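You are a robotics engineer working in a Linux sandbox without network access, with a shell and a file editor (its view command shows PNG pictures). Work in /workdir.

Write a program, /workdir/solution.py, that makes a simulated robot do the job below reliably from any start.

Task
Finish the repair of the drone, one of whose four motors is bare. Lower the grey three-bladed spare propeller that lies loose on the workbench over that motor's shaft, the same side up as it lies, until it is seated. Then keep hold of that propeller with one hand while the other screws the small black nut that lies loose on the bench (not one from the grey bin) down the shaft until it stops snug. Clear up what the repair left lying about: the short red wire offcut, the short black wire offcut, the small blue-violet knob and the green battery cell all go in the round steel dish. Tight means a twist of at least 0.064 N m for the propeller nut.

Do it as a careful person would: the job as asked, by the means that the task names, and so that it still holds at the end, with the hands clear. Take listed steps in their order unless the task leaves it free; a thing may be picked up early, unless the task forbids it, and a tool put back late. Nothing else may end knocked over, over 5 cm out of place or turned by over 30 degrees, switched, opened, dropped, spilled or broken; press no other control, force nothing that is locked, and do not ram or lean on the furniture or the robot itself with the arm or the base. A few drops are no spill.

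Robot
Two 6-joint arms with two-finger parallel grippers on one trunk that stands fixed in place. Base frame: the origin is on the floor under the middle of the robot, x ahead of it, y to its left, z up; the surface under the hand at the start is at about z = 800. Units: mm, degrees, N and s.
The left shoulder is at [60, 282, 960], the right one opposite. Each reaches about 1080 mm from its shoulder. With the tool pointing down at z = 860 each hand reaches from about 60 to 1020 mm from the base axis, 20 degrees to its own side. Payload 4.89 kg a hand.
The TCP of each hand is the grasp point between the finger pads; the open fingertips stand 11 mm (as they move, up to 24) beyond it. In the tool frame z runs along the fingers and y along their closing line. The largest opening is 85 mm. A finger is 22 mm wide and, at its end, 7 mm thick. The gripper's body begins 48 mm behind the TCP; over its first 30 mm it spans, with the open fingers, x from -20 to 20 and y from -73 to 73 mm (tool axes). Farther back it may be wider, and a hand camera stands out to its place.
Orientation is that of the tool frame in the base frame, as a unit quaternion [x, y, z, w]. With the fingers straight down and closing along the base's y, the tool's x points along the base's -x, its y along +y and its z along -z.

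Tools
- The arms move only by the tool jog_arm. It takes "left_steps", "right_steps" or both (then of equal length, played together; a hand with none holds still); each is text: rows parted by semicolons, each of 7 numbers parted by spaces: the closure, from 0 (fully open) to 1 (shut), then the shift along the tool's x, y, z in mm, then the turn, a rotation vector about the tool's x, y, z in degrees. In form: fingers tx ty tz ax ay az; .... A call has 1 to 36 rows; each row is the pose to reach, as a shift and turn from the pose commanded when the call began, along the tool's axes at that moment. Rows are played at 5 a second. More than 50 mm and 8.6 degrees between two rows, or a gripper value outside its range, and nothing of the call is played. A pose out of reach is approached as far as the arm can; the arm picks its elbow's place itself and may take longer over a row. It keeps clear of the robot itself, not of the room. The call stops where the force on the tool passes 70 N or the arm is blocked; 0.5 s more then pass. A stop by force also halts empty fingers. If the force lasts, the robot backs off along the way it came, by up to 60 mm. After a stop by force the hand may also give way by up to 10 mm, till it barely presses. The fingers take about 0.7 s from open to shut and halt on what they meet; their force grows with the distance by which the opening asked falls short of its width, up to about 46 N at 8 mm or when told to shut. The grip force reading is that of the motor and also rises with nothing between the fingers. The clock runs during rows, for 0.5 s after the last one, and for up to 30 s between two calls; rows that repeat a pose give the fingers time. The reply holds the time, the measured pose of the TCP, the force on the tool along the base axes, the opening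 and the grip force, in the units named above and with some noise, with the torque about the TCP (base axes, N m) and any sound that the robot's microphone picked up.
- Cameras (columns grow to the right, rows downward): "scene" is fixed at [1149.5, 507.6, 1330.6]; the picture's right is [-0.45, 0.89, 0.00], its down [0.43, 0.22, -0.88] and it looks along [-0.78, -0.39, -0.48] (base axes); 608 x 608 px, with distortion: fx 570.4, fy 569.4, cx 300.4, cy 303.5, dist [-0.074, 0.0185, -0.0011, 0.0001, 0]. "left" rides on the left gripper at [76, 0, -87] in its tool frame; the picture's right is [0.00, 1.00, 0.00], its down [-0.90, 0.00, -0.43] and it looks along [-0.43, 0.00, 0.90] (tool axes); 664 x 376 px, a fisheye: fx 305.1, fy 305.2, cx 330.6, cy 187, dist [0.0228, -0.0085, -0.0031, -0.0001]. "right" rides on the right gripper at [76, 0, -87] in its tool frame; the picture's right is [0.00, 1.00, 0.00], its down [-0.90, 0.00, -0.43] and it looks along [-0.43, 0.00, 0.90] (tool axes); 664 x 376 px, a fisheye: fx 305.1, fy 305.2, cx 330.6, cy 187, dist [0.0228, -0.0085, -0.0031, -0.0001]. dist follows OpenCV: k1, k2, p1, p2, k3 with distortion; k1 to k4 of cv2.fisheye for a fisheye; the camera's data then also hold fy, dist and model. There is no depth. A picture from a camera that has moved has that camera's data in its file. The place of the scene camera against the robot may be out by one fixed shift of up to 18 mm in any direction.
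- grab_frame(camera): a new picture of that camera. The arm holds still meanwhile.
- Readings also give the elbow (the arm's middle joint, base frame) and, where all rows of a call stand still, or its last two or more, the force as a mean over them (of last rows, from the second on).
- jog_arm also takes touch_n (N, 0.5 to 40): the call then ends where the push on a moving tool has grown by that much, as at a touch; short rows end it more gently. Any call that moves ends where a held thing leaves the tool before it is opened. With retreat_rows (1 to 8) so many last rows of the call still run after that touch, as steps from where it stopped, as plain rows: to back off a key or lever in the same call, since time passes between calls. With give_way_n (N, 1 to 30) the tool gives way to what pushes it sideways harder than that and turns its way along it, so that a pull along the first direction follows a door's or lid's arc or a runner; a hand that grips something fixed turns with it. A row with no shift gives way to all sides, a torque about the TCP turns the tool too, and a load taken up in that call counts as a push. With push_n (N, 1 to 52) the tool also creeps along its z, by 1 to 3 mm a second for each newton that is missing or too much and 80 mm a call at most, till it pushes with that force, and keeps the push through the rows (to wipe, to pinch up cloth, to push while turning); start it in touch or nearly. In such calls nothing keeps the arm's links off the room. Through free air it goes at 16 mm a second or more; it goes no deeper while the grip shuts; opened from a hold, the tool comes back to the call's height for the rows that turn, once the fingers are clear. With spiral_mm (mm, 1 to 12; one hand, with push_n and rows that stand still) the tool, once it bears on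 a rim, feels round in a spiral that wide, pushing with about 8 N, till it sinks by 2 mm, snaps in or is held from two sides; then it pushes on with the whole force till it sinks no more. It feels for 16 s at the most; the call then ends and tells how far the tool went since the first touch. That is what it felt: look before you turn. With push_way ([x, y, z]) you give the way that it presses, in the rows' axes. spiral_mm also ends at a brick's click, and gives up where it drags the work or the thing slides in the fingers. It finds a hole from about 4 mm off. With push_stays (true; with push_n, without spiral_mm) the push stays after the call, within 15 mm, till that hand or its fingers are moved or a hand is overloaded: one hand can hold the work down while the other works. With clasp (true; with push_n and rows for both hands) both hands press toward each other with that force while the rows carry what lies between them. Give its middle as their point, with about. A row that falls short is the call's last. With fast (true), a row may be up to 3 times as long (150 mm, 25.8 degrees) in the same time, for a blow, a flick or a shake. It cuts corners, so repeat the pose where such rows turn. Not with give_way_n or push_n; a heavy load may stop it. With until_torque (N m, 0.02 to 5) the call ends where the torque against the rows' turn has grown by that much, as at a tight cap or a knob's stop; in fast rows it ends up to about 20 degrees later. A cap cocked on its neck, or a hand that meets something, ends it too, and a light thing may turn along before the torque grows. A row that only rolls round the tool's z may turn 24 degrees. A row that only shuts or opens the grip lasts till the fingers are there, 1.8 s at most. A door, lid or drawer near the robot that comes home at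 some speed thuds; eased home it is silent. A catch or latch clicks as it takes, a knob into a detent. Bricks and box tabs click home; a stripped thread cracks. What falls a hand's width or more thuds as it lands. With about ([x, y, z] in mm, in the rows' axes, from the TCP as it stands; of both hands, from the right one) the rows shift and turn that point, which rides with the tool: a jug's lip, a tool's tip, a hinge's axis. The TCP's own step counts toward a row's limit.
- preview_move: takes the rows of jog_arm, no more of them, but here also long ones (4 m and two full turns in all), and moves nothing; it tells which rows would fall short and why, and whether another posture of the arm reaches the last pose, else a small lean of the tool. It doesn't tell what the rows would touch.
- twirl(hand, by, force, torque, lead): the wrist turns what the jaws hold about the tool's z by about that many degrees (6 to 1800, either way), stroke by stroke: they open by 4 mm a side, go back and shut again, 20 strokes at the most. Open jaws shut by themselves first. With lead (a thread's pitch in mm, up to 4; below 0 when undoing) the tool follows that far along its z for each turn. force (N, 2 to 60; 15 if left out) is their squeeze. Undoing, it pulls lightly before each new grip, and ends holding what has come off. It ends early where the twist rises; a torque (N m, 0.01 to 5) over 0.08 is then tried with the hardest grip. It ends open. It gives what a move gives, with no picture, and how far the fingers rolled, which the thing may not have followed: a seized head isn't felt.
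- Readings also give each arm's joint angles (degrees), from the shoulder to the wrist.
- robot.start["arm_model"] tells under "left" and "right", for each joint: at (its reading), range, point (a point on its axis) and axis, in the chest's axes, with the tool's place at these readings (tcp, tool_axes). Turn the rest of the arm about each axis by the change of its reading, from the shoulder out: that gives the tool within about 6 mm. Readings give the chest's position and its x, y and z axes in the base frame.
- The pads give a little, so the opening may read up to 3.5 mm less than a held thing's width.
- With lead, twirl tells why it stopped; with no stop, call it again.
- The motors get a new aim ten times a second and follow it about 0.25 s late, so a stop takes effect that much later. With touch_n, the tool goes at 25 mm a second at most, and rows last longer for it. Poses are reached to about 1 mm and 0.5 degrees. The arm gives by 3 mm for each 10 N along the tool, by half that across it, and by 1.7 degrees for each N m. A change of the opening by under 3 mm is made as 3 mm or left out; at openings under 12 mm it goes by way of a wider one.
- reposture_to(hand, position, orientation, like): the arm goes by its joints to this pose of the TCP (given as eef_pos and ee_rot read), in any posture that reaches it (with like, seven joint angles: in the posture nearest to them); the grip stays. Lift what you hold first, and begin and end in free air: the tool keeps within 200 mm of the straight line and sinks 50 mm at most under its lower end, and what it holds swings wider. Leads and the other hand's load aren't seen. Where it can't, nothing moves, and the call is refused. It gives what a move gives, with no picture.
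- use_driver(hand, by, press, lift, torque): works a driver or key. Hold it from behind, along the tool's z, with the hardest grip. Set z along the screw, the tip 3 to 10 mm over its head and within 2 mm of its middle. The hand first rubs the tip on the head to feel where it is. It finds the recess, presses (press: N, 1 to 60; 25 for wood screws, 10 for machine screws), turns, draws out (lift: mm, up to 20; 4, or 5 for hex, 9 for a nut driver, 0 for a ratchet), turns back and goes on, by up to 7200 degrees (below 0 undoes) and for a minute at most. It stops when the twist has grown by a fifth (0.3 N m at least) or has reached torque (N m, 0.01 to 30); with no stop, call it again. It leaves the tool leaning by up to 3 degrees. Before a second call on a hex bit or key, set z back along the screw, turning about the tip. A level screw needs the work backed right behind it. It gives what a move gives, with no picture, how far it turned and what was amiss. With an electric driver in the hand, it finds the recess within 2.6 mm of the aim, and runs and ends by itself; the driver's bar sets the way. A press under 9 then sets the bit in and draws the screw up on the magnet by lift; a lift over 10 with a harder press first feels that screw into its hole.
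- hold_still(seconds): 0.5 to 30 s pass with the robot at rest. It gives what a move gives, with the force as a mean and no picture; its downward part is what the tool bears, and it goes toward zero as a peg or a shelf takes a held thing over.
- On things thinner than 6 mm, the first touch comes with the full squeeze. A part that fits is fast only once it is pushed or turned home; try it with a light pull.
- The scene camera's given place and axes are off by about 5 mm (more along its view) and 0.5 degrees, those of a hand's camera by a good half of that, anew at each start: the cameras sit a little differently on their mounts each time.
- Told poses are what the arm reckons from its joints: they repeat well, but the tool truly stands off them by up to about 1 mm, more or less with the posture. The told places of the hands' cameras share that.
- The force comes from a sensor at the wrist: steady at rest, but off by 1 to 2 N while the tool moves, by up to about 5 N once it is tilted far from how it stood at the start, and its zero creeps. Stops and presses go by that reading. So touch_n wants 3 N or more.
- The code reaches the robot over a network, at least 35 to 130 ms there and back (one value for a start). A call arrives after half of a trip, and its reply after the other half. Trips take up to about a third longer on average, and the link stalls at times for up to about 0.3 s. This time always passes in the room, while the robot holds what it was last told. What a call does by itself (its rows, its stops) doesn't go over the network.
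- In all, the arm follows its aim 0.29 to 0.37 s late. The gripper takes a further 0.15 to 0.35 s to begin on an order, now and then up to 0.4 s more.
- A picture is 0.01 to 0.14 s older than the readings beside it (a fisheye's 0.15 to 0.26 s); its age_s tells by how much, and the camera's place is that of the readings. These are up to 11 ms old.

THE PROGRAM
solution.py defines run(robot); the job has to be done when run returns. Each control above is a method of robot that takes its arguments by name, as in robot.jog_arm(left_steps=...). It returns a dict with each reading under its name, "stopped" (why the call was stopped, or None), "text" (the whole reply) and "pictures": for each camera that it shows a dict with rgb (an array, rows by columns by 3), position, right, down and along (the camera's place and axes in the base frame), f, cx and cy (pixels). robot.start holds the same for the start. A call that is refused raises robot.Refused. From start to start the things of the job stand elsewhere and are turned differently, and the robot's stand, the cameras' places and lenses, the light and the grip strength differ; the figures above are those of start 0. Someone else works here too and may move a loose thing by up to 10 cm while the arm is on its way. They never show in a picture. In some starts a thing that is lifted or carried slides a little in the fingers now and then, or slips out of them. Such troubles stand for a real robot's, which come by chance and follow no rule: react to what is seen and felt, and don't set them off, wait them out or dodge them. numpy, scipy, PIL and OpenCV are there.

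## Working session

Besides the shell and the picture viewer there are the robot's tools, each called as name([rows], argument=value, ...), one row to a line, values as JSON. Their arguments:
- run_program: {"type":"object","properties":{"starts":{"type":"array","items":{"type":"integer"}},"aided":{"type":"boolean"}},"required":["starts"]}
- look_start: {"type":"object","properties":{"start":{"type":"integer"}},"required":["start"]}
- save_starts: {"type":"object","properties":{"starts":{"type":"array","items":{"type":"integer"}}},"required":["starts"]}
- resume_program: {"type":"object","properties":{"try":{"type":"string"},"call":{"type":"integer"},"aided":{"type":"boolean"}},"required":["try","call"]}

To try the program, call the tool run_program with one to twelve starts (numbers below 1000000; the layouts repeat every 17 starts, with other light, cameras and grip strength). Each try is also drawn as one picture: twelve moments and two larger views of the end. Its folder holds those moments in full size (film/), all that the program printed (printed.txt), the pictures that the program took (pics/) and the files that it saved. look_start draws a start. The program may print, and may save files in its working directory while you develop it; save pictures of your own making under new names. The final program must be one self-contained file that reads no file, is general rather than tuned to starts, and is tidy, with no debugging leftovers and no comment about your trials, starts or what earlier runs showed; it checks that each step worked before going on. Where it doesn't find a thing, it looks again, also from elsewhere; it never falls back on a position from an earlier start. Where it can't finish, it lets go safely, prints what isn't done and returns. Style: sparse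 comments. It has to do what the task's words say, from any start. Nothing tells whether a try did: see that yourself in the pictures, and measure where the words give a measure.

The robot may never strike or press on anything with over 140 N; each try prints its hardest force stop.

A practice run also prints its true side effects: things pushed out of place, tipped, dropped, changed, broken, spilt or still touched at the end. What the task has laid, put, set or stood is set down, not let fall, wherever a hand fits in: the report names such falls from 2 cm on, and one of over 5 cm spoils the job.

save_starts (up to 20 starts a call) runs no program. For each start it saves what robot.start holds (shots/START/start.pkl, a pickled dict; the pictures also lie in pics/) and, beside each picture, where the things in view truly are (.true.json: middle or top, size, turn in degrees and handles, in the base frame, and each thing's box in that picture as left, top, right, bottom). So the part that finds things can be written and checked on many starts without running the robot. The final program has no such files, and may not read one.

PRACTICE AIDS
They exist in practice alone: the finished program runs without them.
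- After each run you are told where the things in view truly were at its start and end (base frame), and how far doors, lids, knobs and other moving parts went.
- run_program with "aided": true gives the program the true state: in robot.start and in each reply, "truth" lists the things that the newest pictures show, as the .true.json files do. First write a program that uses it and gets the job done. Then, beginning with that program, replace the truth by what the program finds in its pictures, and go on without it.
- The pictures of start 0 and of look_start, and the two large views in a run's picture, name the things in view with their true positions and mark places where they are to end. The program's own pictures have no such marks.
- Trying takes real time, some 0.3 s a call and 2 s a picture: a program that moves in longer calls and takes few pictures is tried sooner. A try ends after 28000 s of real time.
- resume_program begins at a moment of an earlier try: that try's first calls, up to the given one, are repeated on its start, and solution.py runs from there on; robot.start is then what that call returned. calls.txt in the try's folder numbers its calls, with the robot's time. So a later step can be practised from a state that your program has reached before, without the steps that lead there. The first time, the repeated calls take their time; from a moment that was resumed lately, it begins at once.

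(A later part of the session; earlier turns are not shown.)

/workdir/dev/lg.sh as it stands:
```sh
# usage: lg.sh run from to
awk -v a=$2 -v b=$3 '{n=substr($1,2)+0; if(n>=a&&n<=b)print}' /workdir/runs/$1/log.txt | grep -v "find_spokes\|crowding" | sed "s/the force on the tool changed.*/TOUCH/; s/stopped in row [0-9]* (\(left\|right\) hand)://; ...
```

run_program(starts=[402,404,405,406,407,408], aided=true)

```text
start 402: the program ran to its end; ended at 375 s after 231 calls; force stops 0; side effects: none; picture: runs/045_start402/film.png
truly, at the start (base frame, mm): drone motor middle [752.0, 27.0, 859.0], turned to 0.0 degrees (shut 0.0, open 360.0); clockwise spare propeller middle [366.0, 348.0, 805.0], turned 151.0 degrees; lithium cell middle [427.0, -88.0, 809.0], turned -58.0 degrees; steel parts dish middle [498.0, -249.0, 815.0], turned -178.0 degrees; control knob middle [609.0, -26.0, 810.0], turned -72.0 degrees; wire offcut middle [570.0, 58.0, 802.0], turned -172.0 degrees; wire offcut middle [654.0, -70.0, 802.0], turned -86.0 degrees; propeller nut middle [701.0, -160.0, 879.0], turned 180.0 degrees; anticlockwise propeller middle [692.0, -147.0, 873.0], turned 180.0 degrees; pitch stick middle [688.0, 314.0, 861.0], turned to 0.0 degrees (shut -28.0, open 28.0); deep kit box catch middle [635.0, -304.0, 854.0], turned to 90.0 degrees (shut 0.0, open 90.0); drone motor middle [701.0, -160.0, 859.0], turned to -0.0 degrees (shut 0.0, open 360.0); glass fuse middle [596.0, 250.0, 802.0], turned -90.0 degrees; joystick module middle [662.0, -344.0, 851.0], turned 67.0 degrees; deep kit box catch middle [601.0, -385.0, 854.0], turned to 90.0 degrees (shut 0.0, open 90.0); radio power switch middle [684.0, 364.0, 846.0], slid to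 -0.0 (shut 0.0, open 8.0)
truly, at the end (base frame, mm): drone motor middle [752.0, 27.0, 859.0], turned to 0.0 degrees (shut 0.0, open 360.0); clockwise spare propeller middle [709.0, -16.0, 805.0], turned -73.0 degrees; lithium cell middle [427.0, -88.0, 809.0], turned -58.0 degrees; steel parts dish middle [498.0, -249.0, 815.0], turned -178.0 degrees; control knob middle [558.0, -50.0, 810.0], turned -73.0 degrees; wire offcut middle [570.0, 58.0, 802.0], turned -172.0 degrees; wire offcut middle [654.0, -70.0, 802.0], turned -86.0 degrees; test probe middle [706.0, 115.0, 805.0], turned 177.0 degrees; quadcopter drone middle [850.0, -98.0, 858.0], turned 166.0 degrees; propeller nut middle [701.0, -160.0, 879.0], turned 180.0 degrees; test probe middle [716.0, 171.0, 805.0], turned 174.0 degrees; drone battery plug middle [811.0, -167.0, 897.0], turned 166.0 degrees; anticlockwise propeller middle [692.0, -147.0, 873.0], turned 180.0 degrees; black battery lead middle [823.0, -168.0, 915.0]; drone motor middle [701.0, -160.0, 859.0], turned to -0.0 degrees (shut 0.0, open 360.0); brown power lead middle [816.0, -155.0, 855.0]
truly, parts that move: drone motor turns from 0 (shut) to 360 (open) degrees: 0 at the start, 0 to 0 on the way, 0 at the end; pitch stick turns from -28 (shut) to 28 (open) degrees: 0 at the start, 0 to 0 on the way, 0 at the end; deep kit box catch turns from 0 (shut) to 90 (open) degrees: 90 at the start, 90 to 90 on the way, 90 at the end; drone motor turns from 0 (shut) to 360 (open) degrees: -0 at the start, -0 to -0 on the way, -0 at the end; deep kit box catch turns from 0 (shut) to 90 (open) degrees: 90 at the start, 90 to 90 on the way, 90 at the end; radio power switch slides from 0 (shut) to 8 (open) mm: -0 at the start, -0 to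 -0 on the way, -0 at the end; drone motor turns from 0 (shut) to 360 (open) degrees: 0 at the start, 0 to 0 on the way, 0 at the end; deep kit box catch turns from 0 (shut) to 90 (open) degrees: 90 at the start, 90 to 90 on the way, 90 at the end
[68] fit the propeller: it slipped out of the fingers
[101] fit the propeller: the fingers did not close on it
[112] fit the propeller: the hand cannot get there
[142] fit the propeller: the fingers did not close on it
[178] fit the propeller: the fingers did not close on it
[190] fit the propeller: the hand cannot get there
[220] fit the propeller: the fingers did not close on it
[231] fit the propeller: the hand cannot get there
[231] NOT DONE: fit the propeller

start 404: the program ran to its end; ended at 205 s after 150 calls; force stops 0; side effects: none; picture: runs/045_start404/film.png
truly, at the start (base frame, mm): drone motor middle [802.0, 27.0, 859.0], turned to 0.0 degrees (shut 0.0, open 360.0); clockwise spare propeller middle [514.0, 403.0, 805.0], turned -54.0 degrees; lithium cell middle [432.0, -88.0, 809.0], turned -129.0 degrees; steel parts dish middle [471.0, -312.0, 815.0], turned 11.0 degrees; control knob middle [572.0, -90.0, 810.0], turned 21.0 degrees; wire offcut middle [451.0, 18.0, 802.0], turned -137.0 degrees; wire offcut middle [647.0, -116.0, 802.0], turned -38.0 degrees; deep kit box catch middle [685.0, -304.0, 854.0], turned to 90.0 degrees (shut 0.0, open 90.0); deep kit box catch middle [651.0, -385.0, 854.0], turned to 90.0 degrees (shut 0.0, open 90.0); servo plug middle [666.0, -388.0, 857.0], turned 167.0 degrees; pitch stick middle [738.0, 314.0, 861.0], turned to 0.0 degrees (shut -28.0, open 28.0); glass fuse middle [646.0, 250.0, 802.0], turned -90.0 degrees; masking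 tape middle [540.0, 170.0, 812.0], turned 180.0 degrees; joystick module middle [712.0, -344.0, 851.0], turned 67.0 degrees; radio power switch middle [734.0, 364.0, 846.0], slid to -0.0 (shut 0.0, open 8.0); throttle stick middle [726.0, 406.0, 858.0], turned to -28.0 degrees (shut -28.0, open 28.0)
truly, at the end (base frame, mm): drone motor middle [802.0, 27.0, 859.0], turned to 0.0 degrees (shut 0.0, open 360.0); clockwise spare propeller middle [653.0, 20.0, 807.0], turned -45.0 degrees; lithium cell middle [432.0, -88.0, 809.0], turned -129.0 degrees; steel parts dish middle [471.0, -312.0, 815.0], turned 11.0 degrees; control knob middle [572.0, -90.0, 810.0], turned 21.0 degrees; wire offcut middle [451.0, 18.0, 802.0], turned -137.0 degrees; wire offcut middle [647.0, -116.0, 802.0], turned -38.0 degrees; test probe middle [756.0, 115.0, 805.0], turned 177.0 degrees; quadcopter drone middle [900.0, -98.0, 858.0], turned 166.0 degrees; propeller nut middle [751.0, -160.0, 879.0], turned 180.0 degrees; test probe middle [766.0, 171.0, 805.0], turned 174.0 degrees; anticlockwise propeller middle [742.0, -147.0, 873.0], turned 180.0 degrees; black battery lead middle [873.0, -168.0, 915.0]; black power lead middle [866.0, -150.0, 858.0]; drone power socket middle [861.0, -167.0, 885.0], turned 166.0 degrees; drone motor middle [751.0, -160.0, 859.0], turned to -0.0 degrees (shut 0.0, open 360.0)
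truly, parts that move: drone motor turns from 0 (shut) to 360 (open) degrees: 0 at the start, 0 to 0 on the way, 0 at the end; deep kit box catch turns from 0 (shut) to 90 (open) degrees: 90 at the start, 90 to 90 on the way, 90 at the end; deep kit box catch turns from 0 (shut) to 90 (open) degrees: 90 at the start, 90 to 90 on the way, 90 at the end; pitch stick turns from -28 (shut) to 28 (open) degrees: 0 at the start, 0 to 0 on the way, 0 at the end; radio power switch slides from 0 (shut) to 8 (open) mm: -0 at the start, -0 to -0 on the way, -0 at the end; throttle stick turns from -28 (shut) to 28 (open) degrees: -28 at the start, -28 to -28 on the way, -28 at the end; arming switch turns from 0 (shut) to 40 (open) degrees: -0 at the start, -0 to -0 on the way, -0 at the end; deep kit box catch turns from 0 (shut) to 90 (open) degrees: 90 at the start, 90 to 90 on the way, 90 at the end
[70] fit the propeller: it slipped out of the fingers
[81] fit the propeller: the hand cannot get there
[94] fit the propeller: the hand cannot get there
[107] fit the propeller: the hand cannot get there
[117] fit the propeller: the hand cannot get there
[127] fit the propeller: the hand cannot get there
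[140] fit the propeller: the hand cannot get there
[150] fit the propeller: the hand cannot get there
[150] NOT DONE: fit the propeller

start 405: the program ran to its end; ended at 526 s after 304 calls; force stops 0; side effects: none; picture: runs/045_start405/film.png
truly, at the start (base frame, mm): drone motor middle [702.0, -23.0, 859.0], turned to 0.0 degrees (shut 0.0, open 360.0); clockwise spare propeller middle [452.0, 335.0, 805.0], turned -114.0 degrees; lithium cell middle [298.0, -173.0, 809.0], turned 155.0 degrees; steel parts dish middle [403.0, -358.0, 815.0], turned 127.0 degrees; control knob middle [508.0, -137.0, 810.0], turned 173.0 degrees; wire offcut middle [484.0, -47.0, 802.0], turned 75.0 degrees; wire offcut middle [562.0, -238.0, 802.0], turned 19.0 degrees; servo horn middle [637.0, -491.0, 866.0], turned to -0.0 degrees (shut -90.0, open 90.0); servo lead middle [613.0, -486.0, 863.0]; servo middle [643.0, -489.0, 851.0], turned 173.0 degrees; harness wire middle [685.0, -540.0, 851.0]; servo plug middle [566.0, -438.0, 857.0], turned 167.0 degrees; harness wire middle [691.0, -538.0, 850.0]; harness plug middle [675.0, -509.0, 842.0], turned 147.0 degrees; harness wire middle [637.0, -473.0, 840.0]; relay middle [655.0, -428.0, 846.0], turned 170.0 degrees
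truly, at the end (base frame, mm): drone motor middle [702.0, -23.0, 859.0], turned to 0.0 degrees (shut 0.0, open 360.0); clockwise spare propeller middle [574.0, -17.0, 805.0], turned 43.0 degrees; lithium cell middle [298.0, -173.0, 809.0], turned 155.0 degrees; steel parts dish middle [403.0, -358.0, 815.0], turned 127.0 degrees; control knob middle [508.0, -137.0, 810.0], turned 173.0 degrees; wire offcut middle [486.0, -53.0, 802.0], turned 49.0 degrees; wire offcut middle [562.0, -238.0, 802.0], turned 19.0 degrees; test probe middle [658.0, 64.0, 805.0], turned 178.0 degrees; test probe middle [666.0, 121.0, 805.0], turned 174.0 degrees; propeller nut middle [520.0, -50.0, 803.0], turned 180.0 degrees; masking tape middle [440.0, 120.0, 812.0], turned 180.0 degrees; glass fuse middle [546.0, 200.0, 802.0], turned -90.0 degrees; pitch stick middle [638.0, 264.0, 861.0], turned to 0.0 degrees (shut -28.0, open 28.0); deep kit box catch middle [551.0, -435.0, 854.0], turned to 90.0 degrees (shut 0.0, open 90.0); servo plug middle [566.0, -438.0, 857.0], turned 167.0 degrees; propeller nut middle [651.0, -210.0, 879.0], turned 180.0 degrees
truly, parts that move: drone motor turns from 0 (shut) to 360 (open) degrees: 0 at the start, 0 to 0 on the way, 0 at the end; servo horn turns from -90 (shut) to 90 (open) degrees: -0 at the start, -0 to -0 on the way, -0 at the end; deep kit box catch turns from 0 (shut) to 90 (open) degrees: 90 at the start, 90 to 90 on the way, 90 at the end; pitch stick turns from -28 (shut) to 28 (open) degrees: 0 at the start, 0 to 0 on the way, 0 at the end; deep kit box catch turns from 0 (shut) to 90 (open) degrees: 90 at the start, 90 to 90 on the way, 90 at the end; thumb stick turns from -25 (shut) to 25 (open) degrees: -0 at the start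, -0 to -0 on the way, -0 at the end; throttle stick turns from -28 (shut) to 28 (open) degrees: -28 at the start, -28 to -28 on the way, -28 at the end; radio power switch slides from 0 (shut) to 8 (open) mm: -0 at the start, -0 to -0 on the way, -0 at the end
[68] fit the propeller: it slipped out of the fingers
[101] fit the propeller: the fingers did not close on it
[135] fit the propeller: the fingers did not close on it
[168] fit the propeller: it slipped out of the fingers
[169] getting clear: the left hand did not get there (stopped in row 3 (left hand): the held thing left the tool; the commanded pose is now the measured one)
[202] fit the propeller: the fingers did not close on it
[235] fit the propeller: the fingers did not close on it
[269] fit the propeller: the fingers did not close on it
[303] fit the propeller: the fingers did not close on it
[304] NOT DONE: fit the propeller

start 406: the program ran to its end; ended at 628 s after 347 calls; force stops 0; side effects: none; picture: runs/045_start406/film.png
truly, at the start (base frame, mm): drone motor middle [702.0, 27.0, 859.0], turned to 0.0 degrees (shut 0.0, open 360.0); clockwise spare propeller middle [347.0, 356.0, 805.0], turned -95.0 degrees; lithium cell middle [320.0, -147.0, 809.0], turned -4.0 degrees; steel parts dish middle [447.0, -347.0, 815.0], turned -15.0 degrees; control knob middle [393.0, -155.0, 810.0], turned -54.0 degrees; wire offcut middle [500.0, -84.0, 802.0], turned 159.0 degrees; wire offcut middle [532.0, -199.0, 802.0], turned 89.0 degrees; pitch stick middle [638.0, 314.0, 861.0], turned to 0.0 degrees (shut -28.0, open 28.0); servo horn middle [637.0, -441.0, 866.0], turned to -0.0 degrees (shut -90.0, open 90.0); servo lead middle [613.0, -436.0, 863.0];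 servo plug middle [566.0, -388.0, 857.0], turned 167.0 degrees; deep kit box catch middle [551.0, -384.0, 854.0], turned to 90.0 degrees (shut 0.0, open 90.0); servo middle [643.0, -439.0, 851.0], turned 173.0 degrees; thumb stick middle [625.0, -350.0, 851.0], turned to -0.0 degrees (shut -25.0, open 25.0); joystick module middle [612.0, -344.0, 851.0], turned 67.0 degrees; relay middle [655.0, -378.0, 846.0], turned 170.0 degrees
truly, at the end (base frame, mm): drone motor middle [700.0, 26.0, 859.0], turned to 321.6 degrees (shut 0.0, open 360.0); clockwise spare propeller middle [692.0, 40.0, 873.0], turned -173.0 degrees; lithium cell middle [320.0, -147.0, 809.0], turned -4.0 degrees; steel parts dish middle [447.0, -347.0, 815.0], turned -15.0 degrees; control knob middle [393.0, -155.0, 810.0], turned -54.0 degrees; wire offcut middle [500.0, -84.0, 802.0], turned 159.0 degrees; wire offcut middle [532.0, -199.0, 802.0], turned 89.0 degrees; test probe middle [656.0, 115.0, 805.0], turned 177.0 degrees; quadcopter drone middle [799.0, -98.0, 858.0], turned 166.0 degrees; propeller nut middle [651.0, -162.0, 879.0], turned -180.0 degrees; test probe middle [666.0, 171.0, 805.0], turned 174.0 degrees; drone battery plug middle [761.0, -168.0, 897.0], turned 166.0 degrees; anticlockwise propeller middle [642.0, -149.0, 873.0], turned -180.0 degrees; black battery lead middle [773.0, -169.0, 915.0]; black power lead middle [766.0, -150.0, 858.0]; drone power socket middle [761.0, -168.0, 885.0], turned 166.0 degrees
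truly, parts that move: drone motor turns from 0 (shut) to 360 (open) degrees: 0 at the start, -0.1 to 321.6 on the way, 321.6 at the end; pitch stick turns from -28 (shut) to 28 (open) degrees: 0 at the start, 0 to 0 on the way, 0 at the end; servo horn turns from -90 (shut) to 90 (open) degrees: -0 at the start, -0 to -0 on the way, -0 at the end; deep kit box catch turns from 0 (shut) to 90 (open) degrees: 90 at the start, 90 to 90 on the way, 90 at the end; thumb stick turns from -25 (shut) to 25 (open) degrees: -0 at the start, -0 to -0 on the way, -0 at the end; radio power switch slides from 0 (shut) to 8 (open) mm: -0 at the start, -0 to -0 on the way, -0 at the end; throttle stick turns from -28 (shut) to 28 (open) degrees: -28 at the start, -28 to -28 on the way, -28 at the end; arming switch turns from 0 (shut) to 40 (open) degrees: -0 at the start, -0 to -0 on the way, -0 at the end
[63] fit the propeller: it slipped out of the fingers
[102] fit the propeller: it slipped out of the fingers
[146] fit the propeller: it slipped out of the fingers
[215] fit the propeller: it slipped out of the fingers
[247] fit the propeller: the fingers did not close on it
[286] fit the propeller: it slipped out of the fingers

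start 407: the program ran to its end; ended at 592 s after 339 calls; force stops 0; side effects: none; picture: runs/045_start407/film.png
truly, at the start (base frame, mm): drone motor middle [752.0, 77.0, 859.0], turned to 0.0 degrees (shut 0.0, open 360.0); clockwise spare propeller middle [467.0, 434.0, 805.0], turned -83.0 degrees; lithium cell middle [410.0, -88.0, 809.0], turned -166.0 degrees; steel parts dish middle [444.0, -211.0, 815.0], turned 95.0 degrees; control knob middle [532.0, -61.0, 810.0], turned 159.0 degrees; wire offcut middle [470.0, 26.0, 802.0], turned 161.0 degrees; wire offcut middle [580.0, 9.0, 802.0], turned 168.0 degrees; pitch stick middle [688.0, 364.0, 861.0], turned to 0.0 degrees (shut -28.0, open 28.0); throttle stick middle [676.0, 456.0, 858.0], turned to -28.0 degrees (shut -28.0, open 28.0); radio power switch middle [684.0, 414.0, 846.0], slid to -0.0 (shut 0.0, open 8.0); arming switch middle [720.0, 472.0, 858.0], turned to -0.0 degrees (shut 0.0, open 40.0); radio transmitter middle [690.0, 410.0, 821.0], turned -90.0 degrees; deep kit box catch middle [636.0, -254.0, 854.0], turned to 90.0 degrees (shut 0.0, open 90.0); propeller nut middle [701.0, -110.0, 879.0], turned -180.0 degrees; anticlockwise propeller middle [692.0, -97.0, 873.0], turned -180.0 degrees; deep kit box catch middle [601.0, -334.0, 854.0], turned to 90.0 degrees (shut 0.0, open 90.0)
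truly, at the end (base frame, mm): drone motor middle [752.0, 77.0, 859.0], turned to -0.2 degrees (shut 0.0, open 360.0); clockwise spare propeller middle [685.0, 69.0, 805.0], turned 58.0 degrees; lithium cell middle [410.0, -88.0, 809.0], turned -166.0 degrees; steel parts dish middle [444.0, -211.0, 815.0], turned 95.0 degrees; control knob middle [532.0, -61.0, 810.0], turned 159.0 degrees; wire offcut middle [470.0, 26.0, 802.0], turned 161.0 degrees; wire offcut middle [580.0, 9.0, 802.0], turned 168.0 degrees; propeller nut middle [570.0, 50.0, 803.0], turned 180.0 degrees; propeller nut middle [701.0, -110.0, 879.0], turned -180.0 degrees; anticlockwise propeller middle [692.0, -97.0, 873.0], turned -180.0 degrees; drone motor middle [701.0, -110.0, 859.0], turned to 0.0 degrees (shut 0.0, open 360.0); test probe middle [706.0, 165.0, 805.0], turned 176.0 degrees; masking tape middle [490.0, 220.0, 812.0], turned -180.0 degrees; test probe middle [716.0, 221.0, 805.0], turned 174.0 degrees; drone battery plug middle [811.0, -117.0, 897.0], turned 166.0 degrees; drone power socket middle [811.0, -117.0, 885.0], turned 166.0 degrees
truly, parts that move: drone motor turns from 0 (shut) to 360 (open) degrees: 0 at the start, -0.2 to 0 on the way, -0.2 at the end; pitch stick turns from -28 (shut) to 28 (open) degrees: 0 at the start, 0 to 0 on the way, 0 at the end; throttle stick turns from -28 (shut) to 28 (open) degrees: -28 at the start, -28 to -28 on the way, -28 at the end; radio power switch slides from 0 (shut) to 8 (open) mm: -0 at the start, -0 to -0 on the way, -0 at the end; arming switch turns from 0 (shut) to 40 (open) degrees: -0 at the start, -0 to -0 on the way, -0 at the end; deep kit box catch turns from 0 (shut) to 90 (open) degrees: 90 at the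 start, 90 to 90 on the way, 90 at the end; deep kit box catch turns from 0 (shut) to 90 (open) degrees: 90 at the start, 90 to 90 on the way, 90 at the end; voltage knob turns from 0 (shut) to 270 (open) degrees: 0 at the start, 0 to 0 on the way, 0 at the end
[66] fit the propeller: it slipped out of the fingers
[109] fit the propeller: it slipped out of the fingers
[140] fit the propeller: it slipped out of the fingers
[172] fit the propeller: it slipped out of the fingers
[240] fit the propeller: it slipped out of the fingers
[273] fit the propeller: the fingers did not close on it
[305] fit the propeller: the fingers did not close on it
[338] fit the propeller: the fingers did not close on it
[339] NOT DONE: fit the propeller

start 408: the program ran to its end; ended at 530 s after 300 calls; force stops 0; side effects: none; picture: runs/045_start408/film.png
truly, at the start (base frame, mm): drone motor middle [752.0, 77.0, 859.0], turned to 0.0 degrees (shut 0.0, open 360.0); clockwise spare propeller middle [481.0, 427.0, 805.0], turned -15.0 degrees; lithium cell middle [319.0, -85.0, 809.0], turned 17.0 degrees; steel parts dish middle [481.0, -291.0, 815.0], turned -122.0 degrees; control knob middle [386.0, -76.0, 810.0], turned -37.0 degrees; wire offcut middle [436.0, 1.0, 802.0], turned -35.0 degrees; wire offcut middle [503.0, -39.0, 802.0], turned -57.0 degrees; deep kit box catch middle [635.0, -254.0, 854.0], turned to 90.0 degrees (shut 0.0, open 90.0); joystick module middle [662.0, -294.0, 851.0], turned 67.0 degrees; thumb stick middle [675.0, -300.0, 851.0], turned to -0.0 degrees (shut -25.0, open 25.0); buzzer middle [706.0, -286.0, 846.0], turned 170.0 degrees; servo plug middle [616.0, -338.0, 857.0], turned 167.0 degrees; propeller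 nut middle [701.0, -110.0, 879.0], turned 180.0 degrees; sensor board middle [681.0, -239.0, 833.0], turned -113.0 degrees; relay middle [705.0, -328.0, 846.0], turned 170.0 degrees; deep kit box catch middle [601.0, -335.0, 854.0], turned to 90.0 degrees (shut 0.0, open 90.0)
truly, at the end (base frame, mm): drone motor middle [752.0, 77.0, 859.0], turned to 0.0 degrees (shut 0.0, open 360.0); clockwise spare propeller middle [683.0, 50.0, 805.0], turned 157.0 degrees; lithium cell middle [319.0, -85.0, 809.0], turned 17.0 degrees; steel parts dish middle [481.0, -291.0, 815.0], turned -122.0 degrees; control knob middle [386.0, -76.0, 810.0], turned -37.0 degrees; wire offcut middle [436.0, 1.0, 802.0], turned -35.0 degrees; wire offcut middle [503.0, -39.0, 802.0], turned -57.0 degrees; propeller nut middle [570.0, 50.0, 803.0], turned 180.0 degrees; propeller nut middle [701.0, -110.0, 879.0], turned 180.0 degrees; anticlockwise propeller middle [692.0, -97.0, 873.0], turned 180.0 degrees; drone motor middle [701.0, -110.0, 859.0], turned to -0.0 degrees (shut 0.0, open 360.0); test probe middle [706.0, 165.0, 805.0], turned 177.0 degrees; drone battery plug middle [811.0, -117.0, 897.0], turned 166.0 degrees; drone power socket middle [811.0, -117.0, 885.0], turned 166.0 degrees; black battery lead middle [823.0, -118.0, 915.0]; black power lead middle [816.0, -100.0, 858.0]
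truly, parts that move: drone motor turns from 0 (shut) to 360 (open) degrees: 0 at the start, 0 to 0 on the way, 0 at the end; deep kit box catch turns from 0 (shut) to 90 (open) degrees: 90 at the start, 90 to 90 on the way, 90 at the end; thumb stick turns from -25 (shut) to 25 (open) degrees: -0 at the start, -0 to -0 on the way, -0 at the end; deep kit box catch turns from 0 (shut) to 90 (open) degrees: 90 at the start, 90 to 90 on the way, 90 at the end; pitch stick turns from -28 (shut) to 28 (open) degrees: 0 at the start, 0 to 0 on the way, 0 at the end; supply power button slides from 0 (shut) to 3 (open) mm: -0 at the start, -0 to -0 on the way, -0 at the end; deep kit box catch turns from 0 (shut) to 90 (open) degrees: 90 at the start, 90 to 90 on the way, 90 at the end; radio power switch slides from 0 (shut) to 8 (open) mm: -0 at the start, -0 to -0 on the way, -0 at the end
[68] fit the propeller: it slipped out of the fingers
[100] fit the propeller: the fingers did not close on it
[134] fit the propeller: the fingers did not close on it
[168] fit the propeller: the fingers did not close on it
[200] fit the propeller: the fingers did not close on it
[233] fit the propeller: the fingers did not close on it
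[266] fit the propeller: the fingers did not close on it
[299] fit the propeller: the fingers did not close on it
[300] NOT DONE: fit the propeller
```

```bash
cd /workdir; f(){ sh dev/lg.sh 045_start$1 $2 $3 150 | grep -v "t8\|find_\|preview" | sed "s/TRUTH.*('propeller', \([0-9]*, [0-9-]*, 8[0-5][^)]*\)).*/T \1/" | grep -v TRUTH; }; f 408 66 135; echo; f 405 66 170; echo; f 404 66 95; grep -h preview runs/045_start404/log.txt | head -3
```

```text
[66 119s]   l  [662.8, 73.0, 923.3] F [-0.9, 0.1, 0.3] op 13.1
[66 119s] DROP 3 [-89.31  -4.5  123.3 ]
[67 121s]   l  [662.8, 72.9, 923.4] F [-0.8, -0.1, 0.4] op 30.1
[68 123s]   l  [662.8, 72.9, 923.3] F [-0.9, 0.0, 0.6] op 0.0
[68 123s] PRINT fit the propeller: it slipped out of the fingers
[72 126s] T 655, 85, 805, -167.0, 0
[91 162s] agreed (propeller) -> S([665.14  72.79 808.  ] a-26 s3.00)
[92 162s] roomiest () -> ([664.81  71.   828.39],yaw-100/lean30)
[92 162s] lies_handy () -> False
[93 162s] roomiest () -> ([611.92  37.24 826.13],yaw-146/lean0)
[95 171s]   l  [612.2, 37.1, 875.9] F [0.0, 0.2, 0.9] op 34.4
[98 176s]   l t6 [612.4, 37.2, 826.3] F [0.3, -0.6, 0.7] op 34.4
[99 178s]   l  [612.4, 37.2, 826.3] F [0.1, -0.7, 0.8] op 11.5
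[100 180s]   l  [612.4, 37.2, 826.3] F [0.4, -0.6, 0.8] op 25.2
[100 180s] PRINT fit the propeller: the fingers did not close on it
[105 187s] T 661, 80, 805, -172.0, 0
[124 220s] agreed (propeller) -> S([669.9   66.86 808.  ] a-32 s3.00)
[125 220s] roomiest () -> ([669.4   65.11 828.39],yaw-106/lean30)
[125 220s] lies_handy () -> False
[126 220s] roomiest () -> ([613.35  36.9  826.13],yaw-152/lean0)
[128 229s]   l  [613.6, 37.5, 876.8] F [0.3, -0.3, 0.1] op 33.7
[132 236s]   l t6 [613.4, 37.1, 825.9] F [-0.2, -1.1, 1.1] op 33.7
[133 242s]   l  [613.4, 37.1, 826.0] F [-0.5, -0.7, 1.1] op 10.8
[134 244s]   l  [613.4, 37.1, 826.0] F [-0.2, -0.7, 0.9] op 24.8
[134 244s] PRINT fit the propeller: the fingers did not close on it

[66 116s]   l  [558.8, 9.8, 922.8] F [-0.3, -0.9, -1.3] op 13.3
[66 116s] DROP 0 [-143.05   32.66  122.8 ]
[67 118s]   l  [558.7, 9.7, 922.8] F [-0.1, -0.9, -1.4] op 29.7 heard: thud
[68 120s]   l  [558.8, 9.7, 922.8] F [-0.4, -0.9, -1.3] op 0.0
[68 120s] PRINT fit the propeller: it slipped out of the fingers
[72 123s] T 574, 6, 805, 60.0, 0
[91 158s] agreed (propeller) -> S([558.4    8.05 808.  ] a-39 s3.00)
[92 158s] roomiest () -> ([557.68   6.38 828.39],yaw-113/lean30)
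[92 158s] lies_handy () -> False
[93 158s] roomiest () -> ([521.02  -6.17 826.13],yaw-159/lean0)
[95 167s]   l  [520.6, -6.9, 876.0] F [0.0, -0.1, 0.0] op 34.3
[99 173s]   l t6 [520.7, -6.2, 826.4] F [-0.3, 0.1, 0.3] op 34.3
[100 175s]   l  [520.7, -6.4, 828.4] F [-1.2, 0.3, 4.0] op 10.8
[101 177s]   l  [520.7, -6.3, 826.0] F [-0.2, -0.2, 0.2] op 25.2
[101 177s] PRINT fit the propeller: the fingers did not close on it
[106 183s] T 576, 1, 805, 57.0, 0
[125 216s] agreed (propeller) -> S([560.01   3.97 808.  ] a-42 s3.00)
[126 216s] roomiest () -> ([559.19   2.34 828.39],yaw-116/lean30)
[126 216s] lies_handy () -> False
[127 216s] roomiest () -> ([521.86  -8.06 826.13],yaw-162/lean0)
[129 224s]   l  [522.0, -8.0, 875.4] F [-0.3, 0.3, 0.1] op 33.9
[133 231s]   l t6 [521.7, -8.6, 826.8] F [-0.2, 0.0, 0.0] op 33.9
[134 233s]   l  [521.5, -7.8, 829.2] F [-1.8, 1.2, 3.5] op 9.1  the held thing left the tool
[135 235s]   l  [521.5, -7.9, 828.0] F [-0.2, -0.1, 0.0] op 22.8
[135 235s] PRINT fit the propeller: the fingers did not close on it
[140 241s] T 579, -5, 805, 53.0, 0
[159 274s] agreed (propeller) -> S([562.91  -1.46 808.  ] a-46 s3.00)
[160 274s] roomiest () -> ([561.99  -3.03 828.39],yaw-120/lean30)
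[160 274s] lies_handy () -> False
[161 274s] roomiest () -> ([524.06 -10.96 826.13],yaw-166/lean0)
[163 281s]   l  [524.5, -10.9, 876.2] F [-0.4, 0.2, 0.3] op 34.3
[166 287s]   l t6 [524.0, -10.3, 825.9] F [0.2, 0.2, 0.3] op 34.3
[167 289s]   l  [523.7, -10.7, 825.6] F [-0.2, 0.4, 0.1] op 19.2  the held thing left the tool
[168 290s]   l t6 [522.9, -12.0, 829.2] F [-3.0, 2.0, 7.1] op 9.4  TOUCH
[168 290s] PRINT fit the propeller: it slipped out of the fingers
[169 291s]   l  [523.1, -10.6, 874.8] F [-0.4, 0.5, -0.5] op 11.2  the held thing left the tool
[169 291s] PRINT getting clear: the left hand did not get there ( the held thing left the tool

[66 121s]   l  [633.9, 239.3, 863.8] F [-0.9, -0.3, -0.6] op 12.7
[67 124s]   l  [668.7, 41.1, 863.7] F [-0.5, 0.1, -0.1] op 12.7
[67 124s] carry to [668.7  41.1 863.7]
[68 126s]   l  [669.0, 40.9, 923.1] F [-0.5, -0.1, -0.4] op 12.7
[68 126s] DROP 0 [-133.44   13.23  123.1 ]
[69 127s]   l  [669.0, 40.9, 923.2] F [-0.6, -0.1, -0.4] op 29.6
[70 129s]   l  [669.0, 40.9, 923.2] F [-0.6, -0.2, -0.3] op 0.0
[70 129s] PRINT fit the propeller: it slipped out of the fingers
[74 133s] T 653, 20, 807, -45.0, 5
[81 135s] PRINT fit the propeller: the hand cannot get there
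[94 153s] PRINT fit the propeller: the hand cannot get there
[78 135s]   preview  joint 3 at its end (1 is at the shoulder)
[79 135s]   preview  joint 3 at its end (1 is at the shoulder)
[80 135s]   preview  joint 3 at its end (1 is at the shoulder)
```

```bash
cd /workdir; f(){ sh dev/lg.sh 045_start$1 $2 $3 130 | grep "DROP\|PRINT\|TRUTH\|agreed\|handy\|roomiest\|TOUCH\|carry\|op 1[01][.]\|op 1[4-9][.]" | sed "s/TRUTH.*('propeller', \([0-9]*, [0-9-]*, 8[0-6][^)]*\)).*/T \1/" | grep -v TRUTH; }; f 406 60 330; echo; f 407 60 273; echo; f 402 60 112
```

```text
[63 115s] PRINT fit the propeller: it slipped out of the fingers
[67 120s] T 349, 361, 805, -98.0, 0
[86 154s] agreed (propeller) -> S([364.9  366.26 808.  ] a42 s3.00)
[87 154s] roomiest () -> ([364.96 368.08 828.39],yaw88/lean30)
[87 154s] lies_handy () -> True
[88 154s] roomiest () -> ([364.96 368.08 828.39],yaw88/lean30)
[98 176s] carry from [364.7 368.6 863.7]
[100 181s] DROP 0 [-335.97  378.72  128.4 ]
[102 184s] PRINT fit the propeller: it slipped out of the fingers
[106 188s] T 351, 399, 805, -93.0, 0
[126 223s] agreed (propeller) -> S([365.74 405.82 808.  ] a48 s3.00)
[127 223s] roomiest () -> ([365.62 407.64 828.39],yaw94/lean30)
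[127 223s] lies_handy () -> True
[128 223s] roomiest () -> ([365.62 407.64 828.39],yaw94/lean30)
[137 244s] carry from [365.3 407.5 863.8]
[140 251s] carry to [544.2  67.5 928.4]
[144 258s] DROP 2 [ -1.58   1.02 119.8 ]
[146 262s] PRINT fit the propeller: it slipped out of the fingers
[150 265s] T 661, 20, 805, 32.0, 0
[169 298s] agreed (propeller) -> S([648.02  29.63 808.  ] a50 s3.00)
[170 298s] roomiest () -> ([646.55  28.54 828.39],yaw-144/lean30)
[170 298s] lies_handy () -> False
[171 298s] roomiest () -> ([584.91  40.28 826.13],yaw-10/lean0)
[178 314s]   l  [584.9, 40.0, 825.5] F [0.4, 0.2, 1.2] op 14.4
[179 316s]   l t6 [584.9, 39.8, 841.1] F [0.8, 0.5, -0.1] op 14.8
[180 320s]   l t6 [508.5, 43.2, 841.2] F [0.5, 0.4, 0.9] op 14.8
[181 322s]   l t6 [508.5, 43.0, 861.2] F [-0.2, -0.1, 0.2] op 14.4
[181 322s] carry from [508.5  43.  861.2]
[184 328s] carry to [307.8 330.7 926.9]
[185 333s]   l t7 [305.3, 330.2, 832.8] F [-0.1, 0.1, 0.4] op 14.4
[186 335s]   l t5 [306.8, 329.2, 826.0] F [0.2, -0.6, 0.3] op 14.4
[191 340s] T 378, 362, 805, 70.0, 0
[198 355s] agreed (propeller) -> S([362.34 361.71 808.  ] a-30 s3.00)
[200 355s] roomiest () -> ([361.9  359.94 828.39],yaw-104/lean30)
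[208 373s] carry from [362.  360.3 862.8]
[211 382s] carry to [566.4  39.1 863.6]
[213 386s] DROP 3 [-89.28  -0.38 122.8 ]
[215 389s] PRINT fit the propeller: it slipped out of the fingers
[219 393s] T 613, 10, 805, -45.0, 0
[238 426s] agreed (propeller) -> S([618.65  25.45 808.  ] a-26 s3.00)
[239 426s] roomiest () -> ([618.32  23.66 828.39],yaw-100/lean30)
[239 426s] lies_handy () -> False
[240 426s] roomiest () -> ([565.43 -10.11 826.13],yaw-146/lean0)
[246 443s]   l  [565.0, -10.0, 826.2] F [0.0, 0.3, 0.2] op 11.2
[247 444s] PRINT fit the propeller: the fingers did not close on it
[252 451s] T 614, 7, 805, -50.0, 0
[271 481s] agreed (propeller) -> S([620.72  22.27 808.  ] a-32 s3.00)
[272 481s] roomiest () -> ([620.22  20.52 828.39],yaw-106/lean30)
[272 481s] lies_handy () -> False
[273 481s] roomiest () -> ([564.17  -7.69 826.13],yaw-152/lean0)
[279 498s]   l  [563.8, -7.7, 825.6] F [0.3, -0.6, 0.1] op 14.4
[280 500s]   l t6 [564.7, -7.5, 841.9] F [0.3, 0.0, -0.5] op 14.4
[281 503s]   l t6 [515.4, -11.2, 840.6] F [0.1, 0.2, -0.4] op 14.4
[282 505s]   l t6 [514.3, -11.2, 861.3] F [-0.3, -0.4, -0.1] op 14.4
[282 505s] carry from [514.3 -11.2 861.3]
[285 511s] carry to [342.4 299.6 926.3]
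[286 515s] PRINT fit the propeller: it slipped out of the fingers
[291 520s] T 378, 345, 805, -19.0, 0
[310 555s] agreed (propeller) -> S([376.98 361.8  808.  ] a1 s3.00)
[311 555s] roomiest () -> ([377.51 360.06 828.39],yaw-73/lean30)
[311 555s] lies_handy () -> True
[312 555s] roomiest () -> ([377.51 360.06 828.39],yaw-73/lean30)
[320 572s] carry from [377.1 360.  863.4]
[323 580s] carry to [566.   39.3 864.9]
[329 590s]   l t6 [700.3, 28.9, 912.3] F [0.1, 0.9, 1.6] op 13.2  TOUCH

[62 113s] carry from [480.7 444.3 863.4]
[64 117s] DROP 0 [-279.4   403.59  128.2 ]
[66 121s] PRINT fit the propeller: it slipped out of the fingers
[70 125s] T 472, 450, 805, -81.0, 0
[89 158s] agreed (propeller) -> S([486.06 459.24 808.  ] a59 s3.00)
[90 158s] roomiest () -> ([485.58 461.   828.39],yaw105/lean30)
[90 158s] lies_handy () -> True
[91 158s] roomiest () -> ([485.58 461.   828.39],yaw105/lean30)
[100 179s] carry from [485.2 460.9 863.1]
[103 185s] carry to [592.7 108.9 927.8]
[107 192s] DROP 2 [ -0.3    1.01 119.8 ]
[109 195s] PRINT fit the propeller: it slipped out of the fingers
[113 198s] T 741, 110, 806, -56.0, 9
[132 230s] agreed (propeller) -> S([749.08 124.24 808.  ] a-36 s3.00)
[132 230s] lies_handy () -> False
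[133 230s] roomiest () -> ([755.59 187.91 826.13],yaw-96/lean0)
[139 246s]   l  [755.5, 188.1, 825.8] F [0.4, 0.1, 0.7] op 14.4
[140 247s]   l t6 [755.7, 188.2, 837.6] F [0.4, 0.0, -0.1] op 11.1  the held thing left the tool
[140 247s] PRINT fit the propeller: it slipped out of the fingers
[145 253s] T 757, 106, 806, -42.0, 8
[164 284s] agreed (propeller) -> S([761.59 120.85 808.  ] a-22 s3.00)
[164 284s] lies_handy () -> False
[165 284s] roomiest () -> ([752.78 184.24 826.13],yaw-82/lean0)
[171 298s]   l  [752.9, 183.9, 825.7] F [0.6, 0.1, 0.7] op 14.4
[172 299s] PRINT fit the propeller: it slipped out of the fingers
[176 304s] T 765, 108, 806, -34.0, 8
[195 337s] agreed (propeller) -> S([767.3  122.17 808.  ] a-14 s2.00)
[195 337s] lies_handy () -> False
[196 337s] roomiest () -> ([831.33 106.5  828.41],yaw-14/lean-20)
[202 354s]   l  [830.9, 106.7, 828.3] F [0.2, -0.1, -0.5] op 14.4
[203 356s]   l t6 [831.3, 105.8, 843.4] F [-0.4, 0.0, -1.4] op 14.4
[204 360s]   l t6 [859.5, 185.1, 843.4] F [-0.1, -0.5, -0.9] op 14.4
[205 362s]   l t6 [859.2, 186.1, 863.5] F [0.1, 0.0, -1.4] op 14.4
[205 362s] carry from [859.2 186.1 863.5]
[208 368s] carry to [507.7 449.8 927.2]
[209 373s]   l t7 [540.8, 464.4, 839.1] F [0.5, 0.3, -0.5] op 14.4
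[210 374s]   l t7 [544.3, 464.3, 834.5] F [0.4, 0.0, -0.5] op 14.4
[211 376s]   l t5 [542.5, 464.8, 828.3] F [0.4, 0.1, -0.6] op 14.4
[216 382s] T 487, 429, 805, -2.0, 0
[223 397s] agreed (propeller) -> S([480.48 443.93 808.  ] a18 s3.00)
[224 397s] roomiest () -> ([481.27 445.58 828.39],yaw64/lean30)
[233 416s] carry from [481.2 445.8 863.4]
[236 422s] carry to [591.9 109.  927.4]
[238 425s] DROP 3 [-101.6     9.71  122.6 ]
[240 429s] PRINT fit the propeller: it slipped out of the fingers
[244 432s] T 676, 86, 805, 74.0, 1
[263 462s] agreed (propeller) -> S([659.62  83.47 808.  ] a-26 s3.00)
[264 462s] roomiest () -> ([659.29  81.68 828.39],yaw-100/lean30)
[264 462s] lies_handy () -> False
[265 462s] roomiest () -> ([606.4   47.92 826.13],yaw34/lean0)
[272 480s]   l  [606.6, 47.9, 826.7] F [0.5, -0.1, 0.0] op 11.1
[273 481s] PRINT fit the propeller: the fingers did not close on it

[61 106s] carry from [365.  331.6 863.9]
[64 114s] carry to [616.8  40.1 863.4]
[66 118s] DROP 1 [-43.64 -10.14 123.2 ]
[68 122s] PRINT fit the propeller: it slipped out of the fingers
[72 126s] T 705, -5, 805, -53.0, 0
[91 157s] agreed (propeller) -> S([711.02   9.36 808.  ] a-36 s3.00)
[91 157s] lies_handy () -> False
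[92 157s] roomiest () -> ([652.63 -16.84 826.13],yaw24/lean0)
[100 176s]   l  [652.8, -16.8, 825.5] F [0.5, -0.1, 0.9] op 10.9
[101 177s] PRINT fit the propeller: the fingers did not close on it
[105 181s] T 706, -7, 805, -61.0, 0
[112 183s] PRINT fit the propeller: the hand cannot get there
```

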